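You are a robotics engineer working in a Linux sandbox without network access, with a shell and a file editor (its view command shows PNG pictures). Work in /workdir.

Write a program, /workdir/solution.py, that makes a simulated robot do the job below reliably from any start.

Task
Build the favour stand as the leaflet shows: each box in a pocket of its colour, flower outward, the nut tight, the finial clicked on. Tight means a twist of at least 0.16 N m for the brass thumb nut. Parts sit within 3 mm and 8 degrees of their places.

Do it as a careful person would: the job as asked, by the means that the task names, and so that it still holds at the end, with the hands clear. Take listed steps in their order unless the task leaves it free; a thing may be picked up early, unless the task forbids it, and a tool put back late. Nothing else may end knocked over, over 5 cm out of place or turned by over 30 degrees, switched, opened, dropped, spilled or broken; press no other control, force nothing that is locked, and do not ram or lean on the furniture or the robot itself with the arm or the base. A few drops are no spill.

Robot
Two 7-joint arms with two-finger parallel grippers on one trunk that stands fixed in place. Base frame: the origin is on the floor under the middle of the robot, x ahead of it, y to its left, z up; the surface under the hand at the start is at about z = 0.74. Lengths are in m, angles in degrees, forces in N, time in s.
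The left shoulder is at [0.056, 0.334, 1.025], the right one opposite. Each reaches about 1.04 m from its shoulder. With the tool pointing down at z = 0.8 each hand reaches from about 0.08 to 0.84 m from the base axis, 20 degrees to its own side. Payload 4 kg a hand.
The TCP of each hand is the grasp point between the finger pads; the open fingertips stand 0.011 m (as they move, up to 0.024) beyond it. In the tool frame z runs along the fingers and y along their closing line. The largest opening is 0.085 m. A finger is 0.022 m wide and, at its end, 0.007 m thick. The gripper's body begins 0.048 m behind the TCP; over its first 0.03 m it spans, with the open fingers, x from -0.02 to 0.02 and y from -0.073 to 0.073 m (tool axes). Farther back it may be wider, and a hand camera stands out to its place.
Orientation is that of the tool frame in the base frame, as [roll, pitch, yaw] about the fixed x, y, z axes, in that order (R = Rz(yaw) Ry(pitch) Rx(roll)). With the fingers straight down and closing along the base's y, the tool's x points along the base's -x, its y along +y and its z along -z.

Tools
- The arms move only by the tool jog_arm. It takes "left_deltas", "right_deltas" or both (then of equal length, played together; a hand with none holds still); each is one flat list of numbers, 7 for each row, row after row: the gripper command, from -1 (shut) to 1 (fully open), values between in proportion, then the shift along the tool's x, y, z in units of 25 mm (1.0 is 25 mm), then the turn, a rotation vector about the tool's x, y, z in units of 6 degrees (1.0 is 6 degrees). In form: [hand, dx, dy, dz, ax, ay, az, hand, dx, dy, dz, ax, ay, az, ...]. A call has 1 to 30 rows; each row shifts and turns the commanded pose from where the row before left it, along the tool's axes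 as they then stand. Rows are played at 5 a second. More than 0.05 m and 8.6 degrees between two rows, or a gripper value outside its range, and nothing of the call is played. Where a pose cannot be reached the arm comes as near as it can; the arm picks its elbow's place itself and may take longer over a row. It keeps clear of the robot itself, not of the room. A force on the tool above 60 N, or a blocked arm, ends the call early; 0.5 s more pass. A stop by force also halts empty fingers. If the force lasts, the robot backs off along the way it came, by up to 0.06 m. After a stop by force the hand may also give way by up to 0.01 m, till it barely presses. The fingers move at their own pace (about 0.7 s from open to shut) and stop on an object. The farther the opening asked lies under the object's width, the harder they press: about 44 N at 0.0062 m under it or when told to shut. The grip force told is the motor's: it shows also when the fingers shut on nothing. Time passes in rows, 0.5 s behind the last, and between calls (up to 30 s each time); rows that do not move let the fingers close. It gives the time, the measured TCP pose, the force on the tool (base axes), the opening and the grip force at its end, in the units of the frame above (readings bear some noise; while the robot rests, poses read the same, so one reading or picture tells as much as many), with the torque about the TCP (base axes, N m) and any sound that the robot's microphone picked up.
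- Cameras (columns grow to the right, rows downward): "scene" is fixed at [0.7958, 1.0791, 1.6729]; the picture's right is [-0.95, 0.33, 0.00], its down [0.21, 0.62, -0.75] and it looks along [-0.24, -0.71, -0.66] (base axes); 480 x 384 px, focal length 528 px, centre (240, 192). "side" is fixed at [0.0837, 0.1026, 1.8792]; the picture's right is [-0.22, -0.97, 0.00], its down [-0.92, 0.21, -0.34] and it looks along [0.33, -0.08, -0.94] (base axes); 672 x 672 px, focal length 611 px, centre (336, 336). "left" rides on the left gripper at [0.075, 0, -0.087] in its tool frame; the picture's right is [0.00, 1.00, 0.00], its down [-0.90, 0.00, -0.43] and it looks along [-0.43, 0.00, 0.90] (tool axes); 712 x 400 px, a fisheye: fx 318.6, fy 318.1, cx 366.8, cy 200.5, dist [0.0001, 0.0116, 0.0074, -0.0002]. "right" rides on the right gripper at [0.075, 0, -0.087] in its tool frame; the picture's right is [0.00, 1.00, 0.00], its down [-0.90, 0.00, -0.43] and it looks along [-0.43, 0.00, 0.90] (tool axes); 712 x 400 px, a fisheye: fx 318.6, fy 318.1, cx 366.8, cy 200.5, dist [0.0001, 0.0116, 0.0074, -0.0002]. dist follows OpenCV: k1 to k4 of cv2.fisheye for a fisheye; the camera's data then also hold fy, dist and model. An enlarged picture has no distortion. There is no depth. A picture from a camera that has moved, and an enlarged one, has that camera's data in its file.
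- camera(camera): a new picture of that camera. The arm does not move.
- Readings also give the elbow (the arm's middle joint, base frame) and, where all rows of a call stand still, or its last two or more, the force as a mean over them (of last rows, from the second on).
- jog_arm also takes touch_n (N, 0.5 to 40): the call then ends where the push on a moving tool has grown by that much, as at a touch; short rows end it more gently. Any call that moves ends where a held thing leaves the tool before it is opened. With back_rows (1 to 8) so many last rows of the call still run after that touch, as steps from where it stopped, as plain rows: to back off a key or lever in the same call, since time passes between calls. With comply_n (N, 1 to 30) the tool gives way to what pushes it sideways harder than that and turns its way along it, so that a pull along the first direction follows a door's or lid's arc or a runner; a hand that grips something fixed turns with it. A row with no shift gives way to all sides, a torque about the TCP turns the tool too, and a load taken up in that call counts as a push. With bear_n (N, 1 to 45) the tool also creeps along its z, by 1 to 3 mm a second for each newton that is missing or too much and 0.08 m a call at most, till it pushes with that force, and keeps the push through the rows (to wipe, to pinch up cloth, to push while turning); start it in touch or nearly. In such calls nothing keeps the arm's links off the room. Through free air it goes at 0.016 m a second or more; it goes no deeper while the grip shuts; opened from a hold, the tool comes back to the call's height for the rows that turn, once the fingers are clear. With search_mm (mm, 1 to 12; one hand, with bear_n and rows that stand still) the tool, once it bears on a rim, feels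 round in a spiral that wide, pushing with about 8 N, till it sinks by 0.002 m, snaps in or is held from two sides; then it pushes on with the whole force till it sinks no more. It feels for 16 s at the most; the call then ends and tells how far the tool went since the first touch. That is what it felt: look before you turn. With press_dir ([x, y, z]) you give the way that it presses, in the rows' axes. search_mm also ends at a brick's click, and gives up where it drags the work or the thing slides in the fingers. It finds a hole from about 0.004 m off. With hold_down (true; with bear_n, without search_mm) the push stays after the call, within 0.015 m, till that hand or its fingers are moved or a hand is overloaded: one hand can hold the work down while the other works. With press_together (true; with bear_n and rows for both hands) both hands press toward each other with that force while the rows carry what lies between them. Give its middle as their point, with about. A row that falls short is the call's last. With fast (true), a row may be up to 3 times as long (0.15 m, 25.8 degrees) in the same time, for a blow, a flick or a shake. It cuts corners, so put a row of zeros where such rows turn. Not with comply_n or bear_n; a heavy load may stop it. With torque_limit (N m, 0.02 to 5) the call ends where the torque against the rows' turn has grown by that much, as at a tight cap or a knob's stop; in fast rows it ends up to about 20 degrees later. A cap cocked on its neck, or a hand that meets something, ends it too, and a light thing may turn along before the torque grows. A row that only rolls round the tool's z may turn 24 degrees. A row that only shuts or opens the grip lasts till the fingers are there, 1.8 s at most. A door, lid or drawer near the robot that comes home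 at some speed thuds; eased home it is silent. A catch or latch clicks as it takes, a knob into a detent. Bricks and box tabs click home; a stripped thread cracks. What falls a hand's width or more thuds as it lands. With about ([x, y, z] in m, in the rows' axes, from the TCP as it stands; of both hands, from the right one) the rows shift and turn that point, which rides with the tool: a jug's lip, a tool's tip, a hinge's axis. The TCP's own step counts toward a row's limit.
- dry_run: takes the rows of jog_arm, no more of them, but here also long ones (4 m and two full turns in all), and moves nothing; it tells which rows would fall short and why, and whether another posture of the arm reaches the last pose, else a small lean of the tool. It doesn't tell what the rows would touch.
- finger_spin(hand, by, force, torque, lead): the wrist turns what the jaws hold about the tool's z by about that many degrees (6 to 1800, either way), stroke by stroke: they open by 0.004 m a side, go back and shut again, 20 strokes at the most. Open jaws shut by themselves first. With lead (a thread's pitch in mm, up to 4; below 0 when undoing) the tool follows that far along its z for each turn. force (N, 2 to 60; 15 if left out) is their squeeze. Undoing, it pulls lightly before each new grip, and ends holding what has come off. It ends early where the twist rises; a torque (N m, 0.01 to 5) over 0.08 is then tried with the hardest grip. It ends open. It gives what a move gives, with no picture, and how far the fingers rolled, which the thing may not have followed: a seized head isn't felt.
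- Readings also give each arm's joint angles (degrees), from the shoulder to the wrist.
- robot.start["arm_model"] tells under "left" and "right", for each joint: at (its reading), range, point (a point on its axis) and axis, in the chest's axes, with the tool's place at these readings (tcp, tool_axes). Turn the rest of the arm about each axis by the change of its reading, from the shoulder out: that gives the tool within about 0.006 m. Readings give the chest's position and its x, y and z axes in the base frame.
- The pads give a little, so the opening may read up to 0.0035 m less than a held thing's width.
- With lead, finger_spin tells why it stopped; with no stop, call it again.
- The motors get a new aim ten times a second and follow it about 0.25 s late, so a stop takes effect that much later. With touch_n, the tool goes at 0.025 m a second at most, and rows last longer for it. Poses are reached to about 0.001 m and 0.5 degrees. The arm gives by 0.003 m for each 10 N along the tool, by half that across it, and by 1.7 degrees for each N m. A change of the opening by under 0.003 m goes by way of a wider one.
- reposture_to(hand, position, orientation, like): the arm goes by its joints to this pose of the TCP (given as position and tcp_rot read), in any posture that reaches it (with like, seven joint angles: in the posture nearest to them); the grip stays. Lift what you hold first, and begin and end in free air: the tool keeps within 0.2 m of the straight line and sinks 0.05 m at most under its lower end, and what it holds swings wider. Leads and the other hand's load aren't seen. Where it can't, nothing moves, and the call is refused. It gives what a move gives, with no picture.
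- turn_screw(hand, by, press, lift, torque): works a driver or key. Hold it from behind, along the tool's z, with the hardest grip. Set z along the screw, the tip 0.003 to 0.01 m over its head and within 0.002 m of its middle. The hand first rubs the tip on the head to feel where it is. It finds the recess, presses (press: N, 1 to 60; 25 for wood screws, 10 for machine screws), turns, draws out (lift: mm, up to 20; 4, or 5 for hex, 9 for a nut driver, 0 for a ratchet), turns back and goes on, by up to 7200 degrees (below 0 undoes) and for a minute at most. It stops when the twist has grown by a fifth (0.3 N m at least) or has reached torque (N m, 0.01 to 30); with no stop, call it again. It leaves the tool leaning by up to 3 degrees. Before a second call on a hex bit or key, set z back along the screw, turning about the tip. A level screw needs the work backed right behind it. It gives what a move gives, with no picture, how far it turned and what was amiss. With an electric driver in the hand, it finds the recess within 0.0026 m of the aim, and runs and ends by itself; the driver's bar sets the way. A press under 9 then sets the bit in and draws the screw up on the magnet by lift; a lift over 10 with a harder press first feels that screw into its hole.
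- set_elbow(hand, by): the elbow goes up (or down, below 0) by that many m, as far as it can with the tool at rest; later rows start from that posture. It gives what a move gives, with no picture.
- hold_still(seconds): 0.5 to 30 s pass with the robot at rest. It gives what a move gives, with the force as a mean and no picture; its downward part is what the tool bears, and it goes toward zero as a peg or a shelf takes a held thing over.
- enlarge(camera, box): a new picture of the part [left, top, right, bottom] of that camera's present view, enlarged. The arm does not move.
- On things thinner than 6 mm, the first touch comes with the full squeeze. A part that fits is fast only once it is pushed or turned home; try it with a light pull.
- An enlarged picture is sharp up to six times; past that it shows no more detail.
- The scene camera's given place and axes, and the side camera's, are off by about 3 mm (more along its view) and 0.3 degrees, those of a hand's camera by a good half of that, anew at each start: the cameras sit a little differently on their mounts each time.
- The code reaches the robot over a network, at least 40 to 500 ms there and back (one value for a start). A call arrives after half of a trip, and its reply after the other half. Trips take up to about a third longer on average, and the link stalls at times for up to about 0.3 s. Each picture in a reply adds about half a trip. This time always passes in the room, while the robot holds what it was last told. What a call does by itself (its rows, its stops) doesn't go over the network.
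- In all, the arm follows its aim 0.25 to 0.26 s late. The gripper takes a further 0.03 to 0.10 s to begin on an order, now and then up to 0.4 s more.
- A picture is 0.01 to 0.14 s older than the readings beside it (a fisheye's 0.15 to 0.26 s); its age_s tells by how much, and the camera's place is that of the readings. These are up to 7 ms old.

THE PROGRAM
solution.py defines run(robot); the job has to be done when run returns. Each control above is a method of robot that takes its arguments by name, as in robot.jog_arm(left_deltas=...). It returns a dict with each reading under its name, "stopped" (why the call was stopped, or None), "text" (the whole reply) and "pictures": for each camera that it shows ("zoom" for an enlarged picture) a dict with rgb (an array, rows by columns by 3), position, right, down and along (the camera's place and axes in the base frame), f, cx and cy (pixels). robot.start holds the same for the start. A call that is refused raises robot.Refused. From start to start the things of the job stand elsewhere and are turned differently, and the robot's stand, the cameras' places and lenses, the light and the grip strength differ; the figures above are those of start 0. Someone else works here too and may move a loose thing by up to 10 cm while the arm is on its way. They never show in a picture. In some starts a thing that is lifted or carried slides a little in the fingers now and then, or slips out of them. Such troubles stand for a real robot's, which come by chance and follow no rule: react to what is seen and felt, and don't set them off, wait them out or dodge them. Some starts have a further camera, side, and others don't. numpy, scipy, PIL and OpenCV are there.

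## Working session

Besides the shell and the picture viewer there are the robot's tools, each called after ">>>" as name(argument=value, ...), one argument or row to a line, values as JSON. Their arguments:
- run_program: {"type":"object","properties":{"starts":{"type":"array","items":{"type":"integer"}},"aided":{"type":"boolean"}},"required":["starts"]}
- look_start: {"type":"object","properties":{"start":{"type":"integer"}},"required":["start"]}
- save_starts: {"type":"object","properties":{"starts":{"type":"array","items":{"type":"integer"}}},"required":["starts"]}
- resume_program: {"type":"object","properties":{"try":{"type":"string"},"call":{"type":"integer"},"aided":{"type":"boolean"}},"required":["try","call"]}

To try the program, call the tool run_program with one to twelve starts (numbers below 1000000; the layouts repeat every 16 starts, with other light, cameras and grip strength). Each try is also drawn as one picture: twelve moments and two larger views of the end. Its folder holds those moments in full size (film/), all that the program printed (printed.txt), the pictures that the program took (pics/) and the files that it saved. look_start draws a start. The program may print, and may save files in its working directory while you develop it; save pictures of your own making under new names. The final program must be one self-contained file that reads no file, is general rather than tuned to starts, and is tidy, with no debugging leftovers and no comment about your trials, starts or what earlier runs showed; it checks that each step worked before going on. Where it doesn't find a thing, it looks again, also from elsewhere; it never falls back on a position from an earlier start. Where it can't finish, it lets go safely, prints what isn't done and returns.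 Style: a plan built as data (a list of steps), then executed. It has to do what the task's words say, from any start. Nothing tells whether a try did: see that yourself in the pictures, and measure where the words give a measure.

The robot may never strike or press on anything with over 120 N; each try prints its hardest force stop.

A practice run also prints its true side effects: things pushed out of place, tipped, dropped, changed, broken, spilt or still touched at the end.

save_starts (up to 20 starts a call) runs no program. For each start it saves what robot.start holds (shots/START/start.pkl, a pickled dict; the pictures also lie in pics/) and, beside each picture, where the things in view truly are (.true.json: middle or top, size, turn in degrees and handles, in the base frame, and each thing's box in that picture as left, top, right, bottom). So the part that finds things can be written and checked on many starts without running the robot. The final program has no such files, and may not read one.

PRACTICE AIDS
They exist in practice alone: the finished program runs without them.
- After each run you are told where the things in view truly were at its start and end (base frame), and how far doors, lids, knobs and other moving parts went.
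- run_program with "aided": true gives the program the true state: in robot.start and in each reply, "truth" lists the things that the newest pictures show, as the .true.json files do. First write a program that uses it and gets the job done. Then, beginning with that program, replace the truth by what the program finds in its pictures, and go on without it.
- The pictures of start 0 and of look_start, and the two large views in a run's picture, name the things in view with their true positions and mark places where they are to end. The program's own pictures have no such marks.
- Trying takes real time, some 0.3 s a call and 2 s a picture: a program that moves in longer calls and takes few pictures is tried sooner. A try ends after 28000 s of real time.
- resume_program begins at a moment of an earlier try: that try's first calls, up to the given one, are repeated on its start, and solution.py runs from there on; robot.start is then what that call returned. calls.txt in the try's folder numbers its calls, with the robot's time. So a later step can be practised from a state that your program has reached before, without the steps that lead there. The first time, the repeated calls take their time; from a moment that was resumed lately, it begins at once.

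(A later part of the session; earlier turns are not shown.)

```bash
cd /workdir; grep -E "CHOOSE|EXAMINE|PRINT|FOUND|CONFIRM|LOWER" runs/028_start43/log.txt | cut -c1-200 | head -70; ls runs/028_start43/ | head -20
```

```text
100 FOUND 15 cpu 33.4 upper tier[0.56, -0.4301, 0.7613]t0.2y90 nut[0.392, -0.2641, 0.755]t0.0y92 blue box[0.5202, 0.0657, 0.771]t0.0y176 blue box[0.3417, -0.078, 0.7709]t0.0y113 blue box[0.3766, 0.301
179 FOUND 15 cpu 42.0 upper tier[0.5598, -0.4299, 0.7615]t0.2y90 nut[0.392, -0.264, 0.7549]t0.0y92 blue box[0.5202, 0.0657, 0.771]t0.0y175 blue box[0.3418, -0.0779, 0.7709]t0.0y113 blue box[0.6509, 0.
249 FOUND 14 cpu 38.8 upper tier[0.5599, -0.4302, 0.7613]t0.1y90 nut[0.3919, -0.264, 0.7549]t0.0y-168 blue box[0.5202, 0.0657, 0.771]t0.0y175 blue box[0.3417, -0.0778, 0.7709]t0.0y112 blue box[0.3767,
249 CHOOSE cpu 1.9 right blue box[0.3417, -0.0778, 0.7709]t0.0y112 grasp 12 cost 1.2 open 0.062 -> [0.486, -0.14, 0.762] True
284 EXAMINE cpu 0.1 True blue box[0.3436, -0.0785, 0.7707]t3.7y113
299 PRINT Looking again: the blue box has left the fingers.
351 FOUND 16 cpu 31.1 upper tier[0.5603, -0.4281, 0.7625]t0.4y90 nut[0.392, -0.264, 0.7549]t0.0y91 blue box[0.5202, 0.0659, 0.771]t0.0y175 blue box[0.6508, 0.1747, 0.7709]t0.0y111 blue box[0.3766, 0.3
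426 FOUND 14 cpu 45.9 upper tier[0.5599, -0.4292, 0.7619]t0.2y90 nut[0.3918, -0.2639, 0.755]t0.0y90 blue box[0.5202, 0.0658, 0.7711]t0.0y175 blue box[0.6509, 0.1746, 0.7709]t0.0y111 blue box[0.3766, 0
503 FOUND 14 cpu 52.0 upper tier[0.5598, -0.4298, 0.7619]t0.2y90 nut[0.3917, -0.2642, 0.755]t0.0y90 blue box[0.5201, 0.0656, 0.771]t0.0y175 blue box[0.3767, 0.3018, 0.7679]t10.1y-139 blue box[0.6508, 
503 CHOOSE cpu 1.6 right blue box[0.4837, -0.1244, 0.787]t1.8y-124 grasp 12 cost 1.9 open 0.062 -> [0.605, -0.056, 0.762] True
541 PRINT Looking again: the blue box is not where it was.
592 FOUND 16 cpu 29.0 upper tier[0.5597, -0.4301, 0.7616]t0.0y90 nut[0.3918, -0.264, 0.755]t0.0y90 blue box[0.5203, 0.0657, 0.771]t0.0y175 blue box[0.3767, 0.302, 0.7678]t10.1y-139 blue box[0.6508, 0.
667 FOUND 14 cpu 51.3 upper tier[0.5597, -0.4302, 0.7614]t0.1y90 nut[0.3916, -0.2639, 0.755]t0.0y91 blue box[0.5201, 0.0658, 0.771]t0.0y175 blue box[0.3766, 0.3019, 0.7681]t9.9y-139 blue box[0.6506, 0
744 FOUND 15 cpu 46.2 upper tier[0.5598, -0.4296, 0.7616]t0.2y90 nut[0.3917, -0.2638, 0.7549]t0.0y90 blue box[0.52, 0.0659, 0.7709]t0.0y175 blue box[0.6506, 0.1745, 0.7708]t0.0y110 blue box[0.3763, 0.
744 CHOOSE cpu 1.6 right blue box[0.4837, -0.1232, 0.7872]t1.0y-125 grasp 14 cost 2.5 open 0.062 -> [0.689, -0.175, 0.762] True
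781 PRINT Looking again: the blue box is not where it was.
831 FOUND 16 cpu 25.6 upper tier[0.5597, -0.4278, 0.7637]t0.2y90 nut[0.3918, -0.2641, 0.755]t0.0y87 blue box[0.5199, 0.0658, 0.7711]t0.0y175 blue box[0.6507, 0.1743, 0.7709]t0.0y111 blue box[0.3764, 0
897 FOUND 15 cpu 41.9 upper tier[0.5598, -0.43, 0.7615]t0.1y90 nut[0.3919, -0.2641, 0.755]t0.0y90 blue box[0.5202, 0.0657, 0.7712]t0.0y175 blue box[0.6508, 0.1744, 0.7709]t0.0y110 blue box[0.3766, 0.3
972 FOUND 15 cpu 44.8 upper tier[0.56, -0.4301, 0.7612]t0.1y90 nut[0.3919, -0.264, 0.755]t0.0y-136 blue box[0.5203, 0.0657, 0.7712]t0.0y175 blue box[0.3768, 0.3017, 0.7683]t9.8y-138 blue box[0.6508, 0
972 CHOOSE cpu 1.6 right blue box[0.4844, -0.1224, 0.7884]t0.6y-125 grasp 14 cost 2.5 open 0.062 -> [0.689, -0.175, 0.762] True
1009 EXAMINE cpu 0.1 True blue box[0.4818, -0.1226, 0.7882]t1.5y-128
1033 LOWER cpu 0.0 True err [-0.28, 0.45, 0.44]
1035 CONFIRM cpu 0.0 blue box[0.6894, -0.1752, 0.7846]t0.6y80 misfit [0.9, 0.5]
1035 CHOOSE cpu 1.2 right blue box[0.5203, 0.0657, 0.7712]t0.0y175 grasp 12 cost 3.0 open 0.062 -> [0.486, -0.14, 0.762] True
1042 PRINT Looking again: a blue box is not where it was.
1093 FOUND 15 cpu 22.5 upper tier[0.56, -0.431, 0.7605]t0.2y90 nut[0.3918, -0.2641, 0.755]t0.0y91 blue box[0.5201, 0.0656, 0.7711]t0.0y175 blue box[0.3766, 0.3016, 0.7683]t9.6y-139 blue box[0.6509, 0.
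1163 FOUND 13 cpu 46.3 upper tier[0.5602, -0.4308, 0.7606]t0.1y90 nut[0.392, -0.2641, 0.7549]t0.0y91 blue box[0.5201, 0.0657, 0.7711]t0.0y175 blue box[0.3765, 0.3018, 0.7681]t9.8y-139 blue box[0.6508,
1239 FOUND 13 cpu 45.9 upper tier[0.56, -0.4293, 0.7615]t0.1y90 nut[0.3921, -0.264, 0.7549]t0.0y88 blue box[0.5201, 0.0659, 0.771]t0.0y175 blue box[0.6507, 0.1747, 0.7709]t0.0y111 blue box[0.3765, 0.3
1239 CHOOSE cpu 1.2 right blue box[0.5201, 0.0659, 0.771]t0.0y175 grasp 12 cost 3.0 open 0.062 -> [0.57, -0.259, 0.762] True
1275 PRINT Looking again: a blue box is not where it was.
1325 FOUND 15 cpu 23.9 upper tier[0.5598, -0.4283, 0.7627]t0.2y90 nut[0.3919, -0.264, 0.7549]t0.0y93 blue box[0.5201, 0.0656, 0.7709]t0.0y176 blue box[0.3766, 0.3019, 0.7681]t9.6y-139 blue box[0.6509,
1395 FOUND 14 cpu 35.4 upper tier[0.5599, -0.4305, 0.7609]t0.2y90 nut[0.3919, -0.264, 0.7549]t0.0y93 blue box[0.5201, 0.0657, 0.7709]t0.0y175 blue box[0.3764, 0.302, 0.7677]t10.0y-139 blue box[0.6507,
1465 FOUND 12 cpu 38.7 upper tier[0.5602, -0.4307, 0.7608]t0.2y90 nut[0.3919, -0.2641, 0.7549]t0.0y-137 blue box[0.5201, 0.0658, 0.771]t0.0y175 blue box[0.3764, 0.302, 0.7678]t10.1y-138 blue box[0.650
1465 CHOOSE cpu 1.2 right blue box[0.5201, 0.0658, 0.771]t0.0y175 grasp 14 cost 4.1 open 0.062 -> [0.57, -0.259, 0.762] True
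1501 PRINT Looking again: a blue box is not where it was.
1551 FOUND 15 cpu 23.8 upper tier[0.5601, -0.4304, 0.7607]t0.2y90 nut[0.3918, -0.2639, 0.7549]t0.0y90 blue box[0.5201, 0.0657, 0.771]t0.0y176 blue box[0.3766, 0.3018, 0.7683]t9.9y-139 blue box[0.6508,
1620 FOUND 13 cpu 37.8 upper tier[0.5599, -0.4299, 0.7612]t0.2y90 nut[0.3917, -0.2638, 0.755]t0.0y88 blue box[0.5202, 0.0658, 0.7711]t0.0y176 blue box[0.3766, 0.3018, 0.7684]t9.8y-138 blue box[0.6507,
1698 FOUND 13 cpu 44.9 upper tier[0.5598, -0.4296, 0.7616]t0.2y90 nut[0.3918, -0.264, 0.755]t0.0y87 blue box[0.5202, 0.0657, 0.7712]t0.0y175 blue box[0.3766, 0.3017, 0.7684]t10.1y-138 blue box[0.6507,
1698 CHOOSE cpu 1.4 right blue box[0.5202, 0.0657, 0.7712]t0.0y175 grasp 14 cost 4.1 open 0.062 -> [0.57, -0.259, 0.762] True
1734 PRINT Looking again: a blue box is not where it was.
1741 PRINT Not done: four blue boxes in the blue pockets; four mint boxes in the mint pockets; the long pillar on the rod; the upper tier on the rod; the short collar on the rod; the nut on the stud; 
calls.txt
film
film.png
log.txt
pics
printed.txt
solution.py
start.pkl
z000.pkl
z001.pkl
z002.pkl
z003.pkl
z004.pkl
z005.pkl
z006.pkl
z007.pkl
z008.pkl
z009.pkl
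z010.pkl
z011.pkl
```

```bash
cd /workdir; cat src/30_vision.py
```

```text
# ---------------------------------------------------------------------------- pictures

TABLE_TOP, BOARD_TOP = 0.74, 0.748
BOARD_HALF = np.array([0.16, 0.44])

# How much a pixel has each colour, from its brightness and its red and blue relative to white.
COLOURS = {
    "blue": lambda light, red, blue: ramp(blue - 0.5 * red.clip(min=0), 0.04, 0.21),
    "mint": lambda light, red, blue: ramp(-red - blue.clip(min=0), 0.02, 0.16),
    "pink": lambda light, red, blue: ramp(np.minimum(red + blue, 1.3 * red), 0.08, 0.3),
    "board": lambda light, red, blue: ramp(-blue, 0.04, 0.12),
    "wood": lambda light, red, blue: ramp(-blue, 0.18, 0.29),
    "sheen": lambda light, red, blue: 2.5 * ramp(-blue, 0, 0.28),  # wood, also where it mirrors the table
    "brass": lambda light, red, blue: ramp(-blue, 0.35, 0.8),
    "dark": lambda light, red, blue: -2 * light,
}


class Camera:
    """What has been learnt about a hand camera."""

    def __init__(self, picture, tool):
        u, _, v = np.linalg.svd(np.column_stack([picture[axis] for axis in ("right", "down", "along")]))
        self.mount = inv(tool) @ frame(picture["position"], u @ v)  # its pose in the tool's frame
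        self.white = np.zeros(2)


class View:
    """A picture from a hand, with the parts of the robot that stand in its way."""

    def __init__(self, picture, camera, tool, screen):
        self.picture, self.camera, self.tool, self.screen = picture, camera, tool, screen
        self.tone = np.log(cv2.GaussianBlur(picture["rgb"].astype(np.float32), (0, 0), 0.6) + 8)
        self.tint = cv2.GaussianBlur(self.tone[..., ::2] - self.tone[..., 1:2], (0, 0), 0.6)
        self.size = np.array(self.tone.shape[1::-1])
        # In a picture that is mostly washed out, white tells nothing.
        white = (picture["rgb"].min(2) > 248).astype(np.float32)
        self.washed_out = white if white.mean() > 0.4 else None
        self.masks = {}

    @property
    def pose(self):
        return self.tool @ self.camera.mount

    @property
    def eye(self):
        return self.pose[:3, 3]

    def pixel_size(self, point):
        return norm(point - self.eye) / self.picture["f"]

    def project(self, points):
        picture, pose = self.picture, self.pose
        local = (points - pose[:3, 3]) @ pose[:3, :3]
        if picture.get("model") == "fisheye":
            radius = np.hypot(local[..., 0], local[..., 1]) + 1e-9
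            off_axis = np.arctan2(radius, local[..., 2])
            bent = off_axis * np.polyval([*picture["dist"][::-1], 1], off_axis ** 2)
            scale = np.where(off_axis < 1.08, bent, 9) / radius
        else:
            scale = 1 / np.maximum(local[..., 2], 1e-4)
        focal = np.array([picture["f"], picture.get("fy", picture["f"])])
        return local[..., :2] * scale[..., None] * focal + [picture["cx"] - 0.5, picture["cy"] - 0.5]

    def mask(self, colour):
        if colour not in self.masks:
            red, blue = np.moveaxis(self.tint - self.camera.white, -1, 0)
            red = np.where(self.tone[..., 0] > 5.43, red.clip(min=0), red)  # where it is clipped
            self.masks[colour] = COLOURS[colour](self.tone[..., 1], red, blue).astype(np.float32)
        return self.masks[colour]

    def sees(self, points, solids=()):
        """Which points are in the picture, and neither behind the robot nor behind the solids."""
        pixels, eye = self.project(points), self.eye
        seen = np.all((pixels > 2) & (pixels < self.size - 3), axis=-1)
        middle = points.mean(0)
        ray, spread = unit(middle - eye), norm(points - middle, axis=1).max() + 0.003
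        for solid in (*self.screen, *solids):
            offset = solid.centre - eye
            if offset @ offset - (offset @ ray) ** 2 < (solid.radius + spread) ** 2:
                seen &= ~solid.hides(eye, points, 0.0012)
        return seen

    def paint(self, solids, grow):
        """A picture that is 1 where the solids are, grown by so many pixels."""
        image = np.zeros(self.tone.shape[:2], np.uint8)
        for solid in solids:
            pixels = self.project(solid.corners if solid.radius < 0.04 else solid.skin(0.03))
            pixels = pixels[np.all(abs(pixels - self.size / 2) < self.size, axis=1)]
            if len(pixels):
                cv2.fillConvexPoly(image, cv2.convexHull(pixels.round().astype(np.int32)), 1)
        return cv2.dilate(image, np.ones((2 * grow + 1,) * 2, np.uint8))

    @property
    def clear(self):
        """A picture that is 1 where the room is seen."""
        if "clear" not in self.masks:
            rows, columns = np.indices(self.tone.shape[:2])
            lit = np.hypot(columns - self.picture["cx"], rows - self.picture["cy"])
            free = (lit < 1.1 * self.picture["f"]) & (self.paint(self.screen, 2) == 0)
            self.masks["clear"] = free.astype(np.float32)
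        return self.masks["clear"]


def sample(image, pixels):
    """The image at an array (rows, columns, 2) of pixel positions; 0 outside."""
    return cv2.remap(image, pixels.astype(np.float32), None, cv2.INTER_LINEAR)


def grid(xs, ys, z):
    return np.stack(np.broadcast_arrays(xs[:, None], ys[None, :], z), axis=-1)


def balance_white(views):
    """Sets a camera's white from the table: the commonest tint there that is not far from grey."""
    points = grid(np.arange(0.3, 0.9, 0.005), np.arange(-0.55, 0.55, 0.005), TABLE_TOP)
    bins, counts = np.arange(-0.3025, 0.3, 0.005), 0.01
    for view in views:
        pixels = view.project(points)
        tone = sample(view.tone, pixels)
        usable = (sample(view.clear, pixels) > 0.99) & (tone.min(-1) > 4.4) & (tone.max(-1) < 5.55)
        counts += np.histogram2d(*sample(view.tint, pixels)[usable].T, (bins, bins))[0]
        view.masks.clear()
    tints = grid(bins[1:], bins[1:], 0)[..., :2] - 0.0025
    likely = cv2.GaussianBlur(counts, (0, 0), 3) * np.exp(-0.5 * (norm(tints, axis=2) / 0.1) ** 2)
    views[0].camera.white = tints[np.unravel_index(likely.argmax(), likely.shape)]


# ---------------------------------------------------------------------------- fitting models

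STEP = -np.arange(-4, 5) * np.exp(-np.arange(-4, 5) ** 2 / 8)
STEP /= STEP[STEP > 0].sum()

# For each point of a model's edges: the normal, how far along it the picture has that edge,
# how distinct it is there, the size of a pixel, and by about how much all edges may seem to lie
# outside their places, which is one more unknown of a fit.
Matches = namedtuple("Matches", "points normals offsets contrast pixel bloom")


def match_edges(thing, view, solids, reach):
    """Looks for the edges of a thing within reach of where they should be."""
    eye, rotation = view.eye, thing.pose[:3, :3]
    edges = thing.kind.edges(apply(inv(thing.pose), eye))
    colours = np.concatenate([[group.colour] * len(group.points) for group in edges])
    points, tangents, outward = (np.vstack([group[i] for group in edges]) @ rotation.T
                                 for i in (1, 2, 3))
    points += thing.pose[:3, 3]
    seen = view.sees(points, solids)
    if view.washed_out is not None:
        seen &= sample(view.washed_out, view.project(points - 0.003 * unit(outward))[None])[0] < 0.5
    if seen.sum() < 4:
        return None
    colours, points = colours[seen], points[seen]
    normals = unit(np.cross(tangents[seen], points - eye))
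    normals *= np.sign(np.sum(normals * outward[seen], axis=1))[:, None]
    pixel = view.pixel_size(thing.middle)
    reach = max(reach, 2 * pixel)
    offsets = np.arange(-16, 17) * max(reach / 8, 0.5 * pixel)
    start = view.project(points)
    rate = (view.project(points + 1e-4 * normals) - start) / 1e-4
    pixels = start[:, None] + offsets[:, None] * rate[:, None]

    def steps(profiles):
        return np.lib.stride_tricks.sliding_window_view(profiles, len(STEP), axis=1) @ STEP

    profiles = np.zeros(pixels.shape[:2])
    for colour in set(colours):
        profiles[colours == colour] = sample(view.mask(colour), pixels[colours == colour])
    change = norm(steps(sample(view.tone, pixels)), axis=2)
    strength = np.tanh(steps(profiles).clip(min=0)) + 0.5 * change / (change + 0.3)
    offsets, rows = offsets[4:-4], np.arange(len(points))
    best = np.argmax((strength * np.exp(-0.5 * (offsets / reach) ** 2))[:, 1:-1], axis=1) + 1
    before, peak, after = (strength[rows, best + i] for i in (-1, 0, 1))
    between = np.clip((after - before) / np.maximum(4 * peak - 2 * before - 2 * after, 1e-6), -1, 1)
    return Matches(points, normals, offsets[best] + between * (offsets[1] - offsets[0]), peak,
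                   *np.outer([pixel, np.hypot(0.3 * pixel, thing.kind.bevel)], np.ones(len(points))))


def slopes(matches, axes):
    """How the edge points move along their normals with a small twist in the given axes."""
    normals = matches.normals @ axes[:3, :3]
    return np.hstack([normals, np.cross(apply(inv(axes), matches.points), normals)])


def weights(matches, reach):
    noise = np.hypot(0.8 * matches.pixel, 0.0002)
    misfit = matches.offsets / np.maximum(noise, reach / 2.5)
    return ramp(matches.contrast, 0.1, 0.7) / (1 + misfit ** 2) ** 2 / noise ** 2


def support(matches):
    """The share of the edge points that the pictures confirm, weighted by how well they show."""
    close = abs(matches.offsets) < np.hypot(1.2 * matches.pixel, 0.0007)
    return np.average(close * ramp(matches.contrast, 0.15, 0.45), weights=1 / matches.pixel)


def stiffness(shifts, turns):
    return 1 / np.array([*shifts, *np.radians(turns)]) ** 2


# The rigid motion that was found, how well the pictures then agree, and from how many edge points.
Fit = namedtuple("Fit", "motion support count")
COARSE, FINE = (0.008, 0.005, 0.003, 0.002, 0.001), (0.003, 0.002, 0.001, 0.0006)


def fit(things, views, others, axes, shifts, turns, reaches=COARSE):
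    """Moves things, as one body, till their edges lie on those in the pictures.

    shifts and turns tell how far off the things are expected to be, along and about the axes.
    """
    prior = np.append(stiffness(shifts, turns), 1)
    step, motion, matches = np.zeros(7), np.eye(4), None
    solids = [solid for thing in others for solid in thing.solids]
    for reach in (*reaches, reaches[-1]):
        moved = [Thing(thing.kind, motion @ thing.pose, thing.built) for thing in things]
        bodies = [(thing, solid) for thing in moved for solid in thing.solids]
        screens = [solid for thing in moved for solid in thing.screen]
        found = []
        for thing in moved:
            hiding = solids + screens + [solid for other, solid in bodies if other is not thing]
            found += filter(None, (match_edges(thing, view, hiding, reach) for view in views))
        if not found:
            return Fit(np.eye(4), 0.0, 0)
        matches = Matches(*map(np.concatenate, zip(*found)))
        jacobian = np.column_stack([slopes(matches, axes), matches.bloom])
        matches = matches._replace(offsets=matches.offsets - step[6] * matches.bloom)
        for scale in (2.5, 1):
            weighted = jacobian.T * weights(matches, reach * scale)
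            change = np.linalg.solve(weighted @ jacobian + np.diag(prior),
                                     weighted @ matches.offsets - prior * step)
            matches = matches._replace(offsets=matches.offsets - jacobian @ change)
            step += change
        motion = axes @ twist(step) @ inv(axes)
    return Fit(motion, support(matches), len(matches.points))


def calibrate(base, views):
    """Finds the base and the true mounts of the cameras together, from views all round it."""
    cameras = list({view.camera: None for view in views})
    prior = np.concatenate([stiffness([0.01, 0.01, 1e-5], [0.05, 0.05, 5])]
                           + [stiffness([0.0014, 0.0014, 0.0025], [0.2] * 3)] * len(cameras) + [[1]])
    axes, mounts, step = base.pose, [camera.mount for camera in cameras], np.zeros(len(prior))
    for reach in (0.005, 0.003, *FINE):
        normal, gradient = np.diag(prior), -prior * step
        for view in views:
            matches = match_edges(base, view, base.screen, reach)
            if matches:
                matches = matches._replace(offsets=matches.offsets - step[-1] * matches.bloom)
                jacobian = np.zeros((len(matches.points), len(prior)))
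                first = 6 + 6 * cameras.index(view.camera)
                jacobian[:, :6], jacobian[:, -1] = slopes(matches, axes), matches.bloom
                jacobian[:, first:first + 6] = -slopes(matches, view.pose)
                weighted = jacobian.T * weights(matches, reach)
                normal += weighted @ jacobian
                gradient += weighted @ matches.offsets
        step += np.linalg.solve(normal, gradient)
        base.pose = axes @ twist(step)
        for camera, mount, own in zip(cameras, mounts, step[6:-1].reshape(-1, 6)):
            camera.mount = mount @ twist(own)
```

```bash
cd /workdir; cat src/35_finding.py
```

```text
# ---------------------------------------------------------------------------- finding things

CELL = 0.004
XS, YS = np.arange(0.12, 1.0, CELL), np.arange(-0.9, 0.8, CELL)
LEAFLET_LEAN = 0.555  # how far the leaflet leans back for its height


def patches_of(things, colour):
    return [solid.at(thing.pose) for thing in things for own, solid in thing.kind.patches if own == colour]


def evidence(view, colour, known):
    """For each pixel: how much it has the colour (-1 to 1), and whether it counts at all.

    Pixels that known things explain, or may hide, do not count.
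    """
    alike = patches_of(known, colour)
    tall = [solid for thing in known if not isinstance(thing.kind, Plate) for solid in thing.solids]
    mask = view.mask(colour)
    counts = view.clear * (1 - view.paint(alike, 2)) * (1 - view.paint(tall, 1) * (mask < 0.5))
    return np.dstack([(2 * mask - 1) * counts, counts]).astype(np.float32)


def plan_view(views, images, z):
    """The evidence of all views together, on a level plane."""
    points = grid(XS, YS, z)
    total = sum(sample(image, view.project(points)) for view, image in zip(views, images))
    return total[..., 0] / (total[..., 1] + 0.5)


def stencil(polygons, radius):
    """Polygons drawn around the middle of a square of cells."""
    middle = int(radius / CELL) + 1
    image = np.zeros((2 * middle + 1,) * 2, np.float32)
    for corners in polygons:
        cells = np.round((corners[:, 1::-1] / CELL + middle) * 16).astype(np.int32)
        cv2.fillConvexPoly(image, cv2.convexHull(cells), 1.0, shift=4)
    return image


def best_place(responses):
    """The position and yaw at which a dict of plan views, one for each yaw, is highest."""
    yaw = max(responses, key=lambda key: responses[key].max())
    row, column = np.unravel_index(responses[yaw].argmax(), responses[yaw].shape)
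    return shift(XS[row], YS[column]) @ turn("z", yaw)


def correlate(image, kernel):
    return cv2.filter2D(image, -1, kernel, borderType=cv2.BORDER_CONSTANT)


def find_board(views):
    """The middle of the board: a pale wooden rectangle with white all round it."""
    seen = plan_view(views, [evidence(view, "board", []) for view in views], BOARD_TOP)
    inner, edge, outer = (stencil([block(*np.outer(BOARD_HALF + grow, (-1, 1)), (0, 1)).corners], 0.48)
                          for grow in (-0.025, 0, 0.025))
    return best_place({0: correlate(seen, 2 * edge - inner - outer)})[:3, 3]


def find_leaflet(views, board):
    """The pose of the leaflet's lower edge: the leaning plane on which the views' print agrees."""
    prints = []
    for view in views:
        light = view.tone[..., 1]
        detail = cv2.GaussianBlur(light, (0, 0), 1.5) - cv2.GaussianBlur(light, (0, 0), 5)
        prints.append(np.tanh(12 * detail) * cv2.erode(view.clear, np.ones((15, 15))))
    agreement = 0
    for height in np.arange(0.03, 0.2, 0.008):
        points = grid(XS + LEAFLET_LEAN * height, YS, TABLE_TOP + height)
        seen = np.array([sample(image, view.project(points)) for view, image in zip(views, prints)])
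        agreement += seen.sum(0) ** 2 - (seen ** 2).sum(0)
    agreement *= (XS > board[0] + BOARD_HALF[0])[:, None] & (abs(YS - board[1]) < 0.66)
    edge = block((-0.002, 0.002), (-0.21, 0.21), (0, 1))
    return best_place({yaw: correlate(agreement, stencil([edge.at(turn("z", yaw)).corners], 0.22))
                       for yaw in range(-40, 41, 2)})


def refit(thing, views, others, shifts, turns, reaches=COARSE):
    """A copy of the thing, fitted to the views, and how well they support it."""
    result = fit([thing], views, others, frame(thing.middle), shifts, turns, reaches)
    return Thing(thing.kind, result.motion @ thing.pose, thing.built), result.support * (result.count >= 10)


def find_plate(kind, views, known, heights):
    images = {colour: [evidence(view, colour, known) for view in views] for colour, _ in kind.patches}
    found = []
    for z in heights:
        seen = {colour: plan_view(views, images[colour], z + kind.floor) + 1 for colour in images}
        responses = dict.fromkeys(range(0, 90, 5), 0)
        for yaw, colour in itertools.product(responses, seen):
            pockets = stencil([solid.at(turn("z", yaw)).corners
                               for own, solid in kind.patches if own == colour], 0.13)
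            responses[yaw] += correlate(seen[colour], pockets - cv2.blur(pockets, (9, 9)))
        guess = Thing(kind, shift(z=z) @ best_place(responses))
        tilt = 0.05 if kind is BASE else 6
        found.append(refit(guess, views, known, (0.006, 0.006, tilt / 1000 + 0.0005), (tilt, tilt, 5)))
    plate, agreed = max(found, key=lambda pair: pair[1])
    return plate if agreed > (0.3 if kind is BASE else 0.65) else None


def leans(kind, tumbled):
    """The ways a kind may lean: as it rests, or any way at all."""
    sides = yaws(360 if kind.is_round else 45)
    anyhow = [turn("y", lean) @ side for lean in (30, 60, 90, 120, 150) for side in sides]
    return anyhow if tumbled else kind.rests


def guesses(kinds, centre, views, images, tumbled):
    """For each kind and lean, the pose near a point whose silhouettes cover the most of the colour."""
    span = np.arange(-0.016, 0.017, 0.002)
    places = centre + np.array(list(itertools.product(span, span, 1.5 * span)))
    windows = []
    for view, image in zip(views, images):
        middle, pixel = view.project(centre), view.pixel_size(centre)
        half = int(0.08 / pixel)
        window = sample(image, middle + np.indices((2 * half + 1,) * 2).T - half)
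        if window[half - 10:half + 11, half - 10:half + 11, 1].mean() > 0.4:
            windows.append((pixel, view, window[..., 0].copy(), view.project(places) - middle + half))
    windows = sorted(windows, key=lambda entry: entry[0])[:6]

    def best_cover(kind, attitude):
        cover, attitude = np.zeros(len(places), np.float32), attitude @ frame(-kind.middle)
        for pixel, view, window, spots in windows:
            reach = int(1.3 * kind.radius / pixel) + 1
            shape = np.zeros((2 * reach + 1,) * 2, np.float32)
            for solid in kind.solids:
                corners = view.project(np.vstack([centre, centre + apply(attitude, solid.corners)]))
                corners = np.round((corners[1:] - corners[0] + reach) * 16).astype(np.int32)
                cv2.fillConvexPoly(shape, cv2.convexHull(corners), 1.0, shift=4)
            response = cv2.matchTemplate(window, shape, cv2.TM_CCORR)
            cover += sample(response, spots[None] - reach)[0] * pixel
        return cover.max(), Thing(kind, frame(places[cover.argmax()]) @ attitude)

    scored = [max((best_cover(kind, yaw @ lean)
                   for yaw in yaws(360 if kind.is_round and lean[2, 2] > 0.99 else 15)), key=itemgetter(0))
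              for kind in kinds for lean in leans(kind, tumbled)]
    return [thing for cover, thing in sorted(scored, key=itemgetter(0), reverse=True) if cover > 0]


def colour_share(thing, views, others):
    """How much of what is seen of a thing has its colour; None if too little is seen."""
    solids = [solid for other in others for solid in other.solids]
    shares = []
    for view in views:
        solid = thing.kind.solids[-1].at(thing.pose)
        points = solid.centre + 0.7 * outline("", solid, view.eye).outward
        points = points[view.sees(points, solids)]
        if len(points):
            shares += list(sample(view.mask(thing.kind.colour), view.project(points)[None])[0])
    return np.mean(shares) if len(shares) >= 10 else None


def face_flower(box, views, others):
    """Turns a box's pose about if the views show its flower on the other slope."""
    solids = [solid for other in others for solid in other.solids]
    score = 0
    for sign, face in ((1, box.pose @ Box.flower), (-1, box.pose @ turn("z", 180) @ Box.flower)):
        points = apply(face, np.vstack([circle(0.004, 0.002, 8), circle(0.014, 0, 8)]))
        for view in views:
            facing = unit(view.eye - face[:3, 3]) @ face[:3, 2]
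            if facing > 0.15 and view.sees(points[:8], solids).all():
                colours = norm(sample(view.tint, view.project(points)[None])[0] - view.camera.white, axis=1)
                paleness = 1 - colours[:8].mean() / np.median(colours[8:])
                score += sign * np.clip(paleness - 0.3, -0.3, 0.3) * (facing / view.pixel_size(face[:3, 3])) ** 2
    if score < 0:
        box.pose = box.pose @ turn("z", 180)
    return score >= 0


def may_be_propped(thing, others, board):
    """Whether the board's rim or another thing is near enough to hold a thing at a slant."""
    skin = apply(thing.pose, thing.kind.skin)
    beyond_rim = (abs(skin[:, :2] - board[:2]) - BOARD_HALF).max(1)
    return beyond_rim.min() < 0.011 and beyond_rim.max() > -0.005 or any(
        solid.distance(skin).min() < 0.005 for other in others for solid in other.solids)


def settle(thing, agreed, views, others, board):
    """The thing laid flat on the table or the board, if it has to be or the views agree as well with that."""
    kind, up = thing.kind, thing.pose[2, :3]
    ups = [(flip @ yaw)[:3, :3] @ rest[2, :3]
           for rest, flip, yaw in itertools.product(kind.rests[:2], kind.flips, kind.turns)]
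    resting = min(ups, key=lambda other: angle(up, other))
    level = Rotation.align_vectors([0, 0, 1], thing.pose[:3, :3] @ resting)[0].as_matrix()
    pose = frame(thing.middle, level @ thing.pose[:3, :3]) @ frame(-kind.middle)
    lowest = apply(pose, kind.skin)[:, 2].min() - kind.standoff * abs(resting[2])
    top = min((TABLE_TOP, BOARD_TOP), key=lambda z: abs(z - lowest))
    must = abs(resting[2]) > 0.99 and not may_be_propped(thing, others, board)
    if angle(up, resting) < (35 if must else 20) and abs(top - lowest) < 0.005:
        flat = refit(Thing(kind, shift(z=top - lowest) @ pose), views, others,
                     (0.004, 0.004, 0.0002), (0.05, 0.05, 8), FINE)
        if flat[1] > agreed - (0.25 if must else 0.04):
            return flat[0], max(flat[1], agreed)
    return thing, agreed


def backdrops(kind, others):
    """The boxes and pockets in front of which a part's edges cannot be made out."""
    return patches_of([other for other in others if not other.kind.is_round], kind.colour)


def veiled(view, solids):
    """A view of which the places that show the solids are not used."""
    view = copy(view)
    view.screen = view.screen + [Solid(view.eye + 0.05 * (solid.corners - view.eye) / norm(solid.centre - view.eye))
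                                 for solid in solids]
    return view


def find_in_hand(thing, tool, view, others):
    """A copy of a held thing, and how well the view supports it.

    It may have slid between the pads: mostly downward, and round their normal.
    """
    kind, normal = thing.kind, tool[:3, 1]
    level = unit(np.cross(normal, [0, 0, 1]))
    pads = frame(apply(tool, (0, 0, 0.012)), np.column_stack([level, normal, np.cross(level, normal)]))
    views = [veiled(view, backdrops(kind, others) + view.screen)]  # the pads mirror its colour
    leaning = 0.1 if kind in (NUT, FINIAL) else 1  # their outlines hide how they lean

    def fitted(pose, play, reaches):
        result = fit([Thing(kind, pose)], views, [], pads, (0.0007 * play, 0.001, 0.0025 * play),
                     (1, 3 * play * leaning, 2), reaches)
        return Thing(kind, result.motion @ pose), result.support

    seen, agreed = fitted(thing.pose, 1, COARSE[1:])
    if agreed < 0.88:
        pitches = leaning * np.array([0, -6, 6, -13, 13, -24, 24])
        slid = max((fitted(pads @ shift(x, 0, z) @ turn("y", pitch) @ inv(pads) @ thing.pose, 1.5, COARSE[1:])
                    for x, z, pitch in itertools.product((0, -0.006, 0.006), (0, -0.007, -0.014), pitches)),
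                   key=itemgetter(1))
        if slid[1] > agreed + 0.08:
            seen, agreed = slid
    if isinstance(kind, Box):
        face_flower(seen, [view], [])
    return fitted(seen.pose, 1 + leaning, (0.002, 0.001, 0.0005, 0.0003))


def is_borne(thing, others):
    """Whether a thing rests on the table, on the board or on another thing."""
    skin = apply(thing.pose, thing.kind.skin)
    lowest = skin[:, 2].min()
    return lowest > TABLE_TOP - 0.007 and (lowest < BOARD_TOP + 0.006 or any(
        solid.distance(skin).min() < 0.004 for other in others for solid in other.solids))


def identify(kinds, centre, views, images, known):
    """The loose thing of one of the kinds that lies at a point, and how sure that is."""
    best, agreed, merit = None, 0, 0
    for tumbled in (False, True):
        for guess in guesses(kinds, centre, views, images, tumbled)[:4]:
            thing, score = refit(guess, views, known, [0.006] * 3, [15] * 3)
            score -= 0.15 * (not is_borne(thing, known))
            upright = abs(thing.pose[2, 2]) > 0.94
            if score + 0.04 * upright > merit:
                best, agreed, merit = thing, score, score + 0.04 * upright
        if best is None or agreed > 0.85:
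            break
    if best is None or (colour_share(best, views, known) or 0) < 0.45:
        return None, 0
    return best, agreed


def find_loose(wanted, views, known, board):
    """Looks for parts of one colour; wanted tells how many of each kind are to be found."""
    colour, found = next(iter(wanted)).colour, []
    area = [block((-0.21, 0.5), (-0.69, 0.69), (0, 0.87)).at(frame(board))]
    area += [lathe((0.1, 0), (0.1, 0.2)).at(thing.pose) for thing in known if thing.kind is BASE]
    heights = np.array([0.748, 0.76, 0.775, 0.79, 0.81, 0.835, 0.86, 0.885, 0.91, 0.935])
    images = [evidence(view, colour, known) for view in views]
    votes = np.dstack([cv2.GaussianBlur(plan_view(views, images, z), (0, 0), 1.8) for z in heights])
    peaks = np.argwhere((votes == maximum_filter(votes, (9, 9, 5))) & (votes > 0))
    rows, columns, levels = peaks[np.argsort(-votes[tuple(peaks.T)])].T
    centres = np.column_stack([XS[rows], YS[columns], heights[levels].clip(min=0.76)])
    for centre in centres[np.min([part.distance(centres) for part in area], axis=0) <= 0][:14]:
        if any(norm(centre - thing.middle) < 0.025 for thing, _ in found):
            continue
        others = known + [thing for thing, _ in found]
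        thing, agreed = identify(list(wanted), centre, views, images, others)
        if agreed > 0.6 and all(norm(thing.middle - other.middle) > 0.018 for other in others):
            found.append(settle(thing, agreed, views, others, board))
            images = [evidence(view, colour, others + [thing]) for view in views]
    found.sort(key=lambda pair: -pair[1])
    return [thing for kind, count in wanted.items()
            for thing in [thing for thing, _ in found if thing.kind is kind][:count]]


def find_parts(views, known, board):
    """All loose parts of the kit that are not among the known things."""
    things = list(known)
    if not any(thing.kind is TIER for thing in things):
        things += filter(None, [find_plate(TIER, views, things, (0.745, 0.77, 0.8, 0.835, 0.87, 0.9))])
    for colour in ("brass", "blue", "mint", "pink", "wood"):
        wanted = {kind: count - sum(thing.kind is kind for thing in things)
                  for kind, count in KIT.items() if kind.colour == colour}
        wanted = {kind: count for kind, count in wanted.items() if count}
        if wanted:
            things += find_loose(wanted, views, things, board)
    for thing in things[len(known):]:
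        if isinstance(thing.kind, Box):
            face_flower(thing, views, [other for other in things if other is not thing])
    return things[len(known):]
```

```bash
cd /workdir; cat dev/zm.py; sed -n 1,200p runs/028_start43/log.txt | grep -vE "jog_arm|reposture" | cut -c1-160 | sed -n 1,90p
```

```text
import pickle,sys,glob,numpy as np,cv2
from PIL import Image
def mont(ims,cols,size=None):
    if size: ims=[cv2.resize(i,(size,int(size*i.shape[0]/i.shape[1])),interpolation=cv2.INTER_AREA) for i in ims]
    H=max(i.shape[0] for i in ims);W=max(i.shape[1] for i in ims)
    ims=[np.pad(i,((0,H-i.shape[0]),(0,W-i.shape[1]),(0,0))) for i in ims]
    while len(ims)%cols: ims.append(np.zeros_like(ims[0]))
    return np.vstack([np.hstack(ims[i:i+cols]) for i in range(0,len(ims),cols)])
if __name__=='__main__':
    d=sys.argv[1]; cols=int(sys.argv[2]); size=int(sys.argv[3]); ims=[]
    for k in sys.argv[4:]:
        z=pickle.load(open(f'{d}/z{int(k):03d}.pkl','rb')); im=z['rgb'].copy()
        cv2.putText(im,f"{k} {z.get('tag','')}",(5,25),0,0.8,(255,0,0),2); ims.append(im)
    Image.fromarray(mont(ims,cols,size)).save('tmp/m.png')
0    pic 0 __init__/__init__
0    pic 1 __init__/__init__
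8    . 1 repo l   [0.3601, 0.3601, 1.0696] [0.1, 0.1, -0.4] 0 [-9, -18, 1, 122, -5, 51, 13] F [0.2, 0.0, 0.4] Tz -0.02 w 0.0851 0.1  
8    pic 2 survey/first_look
16    . 3 repo r   [0.3597, -0.3599, 1.0699] [-0.3, 0.1, -0.1] 1 [-11, -18, 0, 122, -5, 51, 13] F [0.5, 0.8, 0.0] Tz 0.01 w 0.0854 0.1  
16    pic 3 survey/first_look
19    . 5 repo l   [0.4463, 0.2796, 1.0502] [0.3, -0.4, 0.2] 4 [4, 8, -4, 97, 1, 69, -8] F [0.0, -0.6, -0.5] Tz 0.03 w 0.0851 0.0  
19    pic 4 sweep/snapshot
21    . 7 repo l   [0.6065, 0.26, 1.0495] [0.5, -0.0, -0.5] 0 [9, 17, 0, 90, 5, 47, -12] F [1.1, -0.2, -0.1] Tz 0.03 w 0.0851 0.1  
21    pic 5 sweep/snapshot
25    . 9 repo l   [0.5962, 0.1099, 1.0704] [0.2, -0.1, 0.4] 0 [35, 14, 0, 102, 47, 33, -68] F [-0.2, -0.6, -0.1] Tz 0.0 w 0.0851 0.0  
25    pic 6 sweep/snapshot
28    . 11 repo l   [0.5362, -0.0804, 1.0701] [0.2, -0.4, 0.1] 0 [59, 26, 0, 87, 57, 51, -91] F [-0.7, -0.9, -0.3] Tz -0.01 w 0.0851 0.0  
28    pic 7 sweep/snapshot
32    . 13 repo l   [0.4664, 0.0003, 1.0502] [0.4, 0.3, 0.2] 2 [41, 24, -2, 75, 8, 73, -45] F [-0.1, -1.0, 0.6] Tz 0.0 w 0.0851 0.0  
32    pic 8 sweep/snapshot
36    . 15 repo l   [0.3602, 0.3601, 1.0696] [0.2, 0.1, -0.4] 0 [-9, -18, 0, 122, -5, 51, 12] F [0.2, 0.2, 0.2] Tz 0.01 w 0.0851 0.0  
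36    pic 9 sweep/snapshot
39    . 17 repo r   [0.4462, -0.6007, 1.0502] [0.2, -0.7, 0.2] 0 [-36, 19, 0, 81, -3, 74, 37] F [-0.8, -0.9, -0.4] Tz 0.02 w 0.0854 0.1  
39    pic 10 sweep/snapshot
41    . 19 repo r   [0.606, -0.5805, 1.0495] [-0.0, -0.5, -0.5] 0 [-31, 25, 0, 78, -15, 55, 37] F [-0.2, -0.4, -0.8] Tz 0.0 w 0.0854 0.0  
41    pic 11 sweep/snapshot
45    . 21 repo r   [0.5957, -0.4298, 1.0698] [-0.3, 0.2, -0.2] 3 [30, 10, 57, 112, -57, 29, 65] F [-0.1, 0.1, -0.5] Tz -0.02 w 0.0854 0.1  
45    pic 12 sweep/snapshot
50    . 23 repo r   [0.5358, -0.2398, 1.0703] [-0.2, 0.2, 0.3] 3 [103, -11, 75, 126, -101, -29, 92] F [0.1, -0.4, 1.0] Tz 0.01 w 0.0854 0.1  
50    pic 13 sweep/snapshot
54    . 25 repo r   [0.5482, -0.1335, 1.1375] [-0.5, -0.3, -0.2] 15 [55, 0, 43, 109, -37, 28, 33] F [0.3, -0.2, 0.0] Tz -0.01 w 0.0854 0.0  
58    . 26 repo r   [0.4665, -0.3201, 1.0499] [0.5, -0.1, -0.1] 0 [1, 6, 0, 99, 0, 63, -1] F [0.4, -0.1, 0.3] Tz 0.0 w 0.0854 0.0  
58    pic 14 sweep/snapshot
60    . 28 repo r   [0.36, -0.3601, 1.0706] [0.0, -0.1, 0.6] 1 [-8, -18, 1, 122, -4, 52, 11] F [-0.7, -0.2, 0.3] Tz -0.03 w 0.0854 0.1  
60    pic 15 sweep/snapshot
60    fit base 1 [4, 5, 6, 7, 8, 9, 10, 11, 12, 13, 14, 15] d [0.43, 0.39, 0.7] [-0.0, -0.0, 0.3] sup 0.93 625
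67    . 30 repo r   [0.5665, -0.1627, 1.0168] [0.1, 0.2, -0.0] 2 [16, 27, -2, 75, 1, 70, 79] F [0.6, -0.2, -0.9] Tz -0.04 w 0.0854 0.1  
67    pic 16 circle_stand/snapshot
73    . 32 repo r   [0.5666, -0.1624, 1.0169] [0.2, 0.5, 0.1] 0 [18, 28, 0, 74, 0, 71, 0] F [-0.2, 0.1, -0.5] Tz 0.0 w 0.0854 0.0  
73    pic 17 circle_stand/snapshot
78    . 34 repo r   [0.5668, -0.1626, 1.0167] [0.4, 0.3, -0.1] 1 [18, 27, 1, 75, 0, 71, -79] F [0.2, -0.6, 0.1] Tz 0.0 w 0.0854 0.1  
78    pic 18 circle_stand/snapshot
84    . 36 repo r   [0.3602, -0.3602, 1.0706] [0.2, -0.2, 0.6] 0 [-9, -18, 0, 121, -5, 52, 12] F [0.2, 0.1, 0.0] Tz 0.0 w 0.0854 0.1  
90    . 37 repo l   [0.5241, -0.0964, 1.0007] [-0.1, 0.2, -0.5] 1 [43, 30, 1, 77, 0, 50, -79] F [-0.3, 0.9, -0.1] Tz 0.0 w 0.0851 0.1  
90    pic 19 circle_stand/snapshot
95    . 39 repo l   [0.5244, -0.096, 1.0014] [0.2, 0.6, 0.2] 2 [41, 31, -2, 76, 1, 50, -1] F [-0.4, -0.1, 0.3] Tz -0.03 w 0.0851 0.1  
95    pic 20 circle_stand/snapshot
100    . 41 repo l   [0.5249, -0.0962, 1.0013] [0.7, 0.4, 0.1] 1 [41, 31, -1, 76, 1, 50, 79] F [0.2, 1.4, 0.7] Tz -0.03 w 0.0851 0.1  
100    pic 21 circle_stand/snapshot
100 FOUND 15 cpu 33.4 upper tier[0.56, -0.4301, 0.7613]t0.2y90 nut[0.392, -0.2641, 0.755]t0.0y92 blue box[0.5202, 0.0657, 0.771]t0.0y176 blue box[0.3417, -0.078
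135    . 43 repo l   [0.4963, 0.3499, 1.0499] [0.3, -0.1, -0.1] 1 [-1, 14, 1, 89, 0, 71, 3] F [0.2, -0.5, 0.3] Tz -0.01 w 0.0851 0.0  
135    pic 22 sweep/snapshot
138    . 45 repo l   [0.6563, 0.3301, 1.05] [0.3, 0.1, 0.0] 1 [0, 22, 1, 82, 0, 49, 0] F [0.8, 0.6, -0.5] Tz -0.01 w 0.0851 0.1  
138    pic 23 sweep/snapshot
142    . 47 repo l   [0.646, 0.1799, 1.0699] [-0.0, -0.1, -0.1] 1 [23, 16, 1, 100, 37, 25, -50] F [0.2, 0.4, -0.2] Tz 0.02 w 0.0851 0.0  
142    pic 24 sweep/snapshot
145    . 49 repo l   [0.5857, -0.0101, 1.0701] [-0.3, -0.1, 0.1] 1 [50, 23, 1, 93, 58, 42, -87] F [-0.7, 0.8, -0.2] Tz -0.01 w 0.0851 0.1  
145    pic 25 sweep/snapshot
149    . 51 repo l   [0.5163, 0.0702, 1.05] [0.3, 0.2, 0.0] 1 [31, 23, -1, 76, 6, 71, -34] F [-0.1, 0.3, 1.0] Tz -0.04 w 0.0851 0.0  
149    pic 26 sweep/snapshot
153    . 53 repo l   [0.3603, 0.3603, 1.0704] [0.3, 0.3, 0.4] 1 [-9, -18, 1, 122, -5, 52, 13] F [0.6, 0.1, 0.1] Tz -0.04 w 0.0851 0.1  
153    pic 27 sweep/snapshot
156    . 55 repo r   [0.496, -0.5302, 1.0504] [-0.0, -0.2, 0.4] 0 [-26, 20, 0, 80, -2, 74, 26] F [-0.5, 0.6, -0.2] Tz 0.0 w 0.0854 0.1  
156    pic 28 sweep/snapshot
158    . 57 repo r   [0.6559, -0.5099, 1.0496] [-0.1, 0.1, -0.4] 0 [-21, 27, 0, 75, -10, 54, 25] F [-0.2, 0.9, 0.2] Tz 0.02 w 0.0854 0.1  
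158    pic 29 sweep/snapshot
162    . 59 repo r   [0.6458, -0.3597, 1.0697] [-0.2, 0.3, -0.3] 3 [30, 14, 44, 106, -45, 23, 44] F [0.1, -0.5, -0.4] Tz 0.01 w 0.0854 0.0  
162    pic 30 sweep/snapshot
168    . 61 repo r   [0.5605, -0.2342, 0.9938] [0.1, 0.1, -0.8] 0 [-3, 16, -29, 111, 47, 34, -56] F [0.3, -0.6, -0.3] Tz -0.01 w 0.0854 0.0  
171    . 62 repo r   [0.5864, -0.1702, 1.0699] [0.4, -0.2, -0.1] 3 [-14, 15, -52, 112, 77, 37, -90] F [0.5, -0.5, 0.0] Tz -0.01 w 0.0854 0.1  
171    pic 31 sweep/snapshot
176    . 64 repo r   [0.5163, -0.2505, 1.05] [0.3, -0.5, 0.0] 1 [10, 14, -1, 89, 2, 65, -12] F [-0.5, 0.3, 0.2] Tz 0.01 w 0.0854 0.0  
176    pic 32 sweep/snapshot
179    . 66 repo r   [0.3598, -0.3595, 1.0701] [-0.2, 0.5, 0.1] 0 [-9, -18, 0, 122, -5, 52, 12] F [-0.1, -0.9, -0.1] Tz -0.02 w 0.0854 0.1  
179    pic 33 sweep/snapshot
179    fit base 1 [4, 5, 6, 7, 8, 9, 10, 11, 12, 13, 14, 15, 22, 23, 24, 25, 26, 27, 28, 29, 30, 31, 32, 33] d [0.09, -0.08, 0.0] [0.0, -0.0, 0.0] sup 0.98 1174
179 FOUND 15 cpu 42.0 upper tier[0.5598, -0.4299, 0.7615]t0.2y90 nut[0.392, -0.264, 0.7549]t0.0y92 blue box[0.5202, 0.0657, 0.771]t0.0y175 blue box[0.3418, -0.0
212    . 68 repo l   [0.386, 0.2094, 1.0504] [-0.0, -0.6, 0.4] 5 [16, 2, -5, 103, 2, 69, -22] F [-0.5, -0.2, 0.2] Tz -0.02 w 0.0851 0.0  
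212    pic 34 sweep/snapshot
214    . 70 repo l   [0.5464, 0.1898, 1.0497] [0.4, -0.2, -0.3] 0 [21, 12, 0, 97, 11, 47, -27] F [-0.6, -0.5, 0.5] Tz 0.03 w 0.0851 0.0  
214    pic 35 sweep/snapshot
218    . 72 repo l   [0.5359, 0.0399, 1.0699] [-0.1, -0.1, -0.1] 0 [48, 14, 0, 102, 51, 42, -81] F [0.4, -0.4, 0.0] Tz -0.02 w 0.0851 0.1  
218    pic 36 sweep/snapshot
221    . 74 repo l   [0.476, -0.1498, 1.069] [-0.0, 0.2, -1.0] 1 [55, 33, -23, 79, 67, 70, -99] F [-0.1, 0.4, 0.4] Tz -0.02 w 0.0851 0.0  
221    pic 37 sweep/snapshot
225    . 76 repo l   [0.4065, -0.0702, 1.0502] [0.5, -0.2, 0.2] 0 [53, 26, 0, 72, 8, 75, -55] F [0.2, 0.1, 0.4] Tz 0.01 w 0.0851 0.1  
225    pic 38 sweep/snapshot
230    . 78 repo l   [0.36, 0.36, 1.07] [0.0, 0.0, 0.0] 0 [-9, -18, 0, 122, -5, 52, 12] F [1.2, -0.5, 0.5] Tz -0.02 w 0.0851 0.0  
230    pic 39 sweep/snapshot
234    . 80 repo r   [0.386, -0.6702, 1.0498] [-0.0, -0.2, -0.2] 1 [-47, 20, 2, 81, -4, 75, 50] F [0.3, -0.8, 0.4] Tz -0.01 w 0.0854 0.1  
234    pic 40 sweep/snapshot
236    . 82 repo r   [0.5459, -0.6495, 1.0498] [-0.1, 0.5, -0.2] 0 [-42, 24, 0, 80, -19, 58, 49] F [-0.2, 0.5, -0.4] Tz -0.03 w 0.0854 0.0  
236    pic 41 sweep/snapshot
238    . 84 repo r   [0.5357, -0.4998, 1.0701] [-0.3, 0.2, 0.1] 2 [-35, 4, -2, 114, -50, 30, 71] F [0.4, -0.3, -0.3] Tz -0.02 w 0.0854 0.1  
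```

```bash
cd /workdir; grep -n " pic " runs/028_start43/log.txt | grep -vE "snapshot|first" | head -20; dev/py dev/zm.py runs/028_start43 3 600 4 6 8 10 12 14 15 16 20
```

```text
1:0    pic 0 __init__/__init__
2:0    pic 1 __init__/__init__
103:284    pic 46 put/examine
202:541    pic 83 put/examine
293:781    pic 120 put/examine
383:1009    pic 157 put/examine
395:1026    pic 158 put/seat_load
397:1026    pic 159 seat_load/check_load
405:1035    pic 160 put/confirm
411:1042    pic 161 put/examine
500:1275    pic 198 put/examine
589:1501    pic 235 put/examine
678:1734    pic 272 put/examine
```

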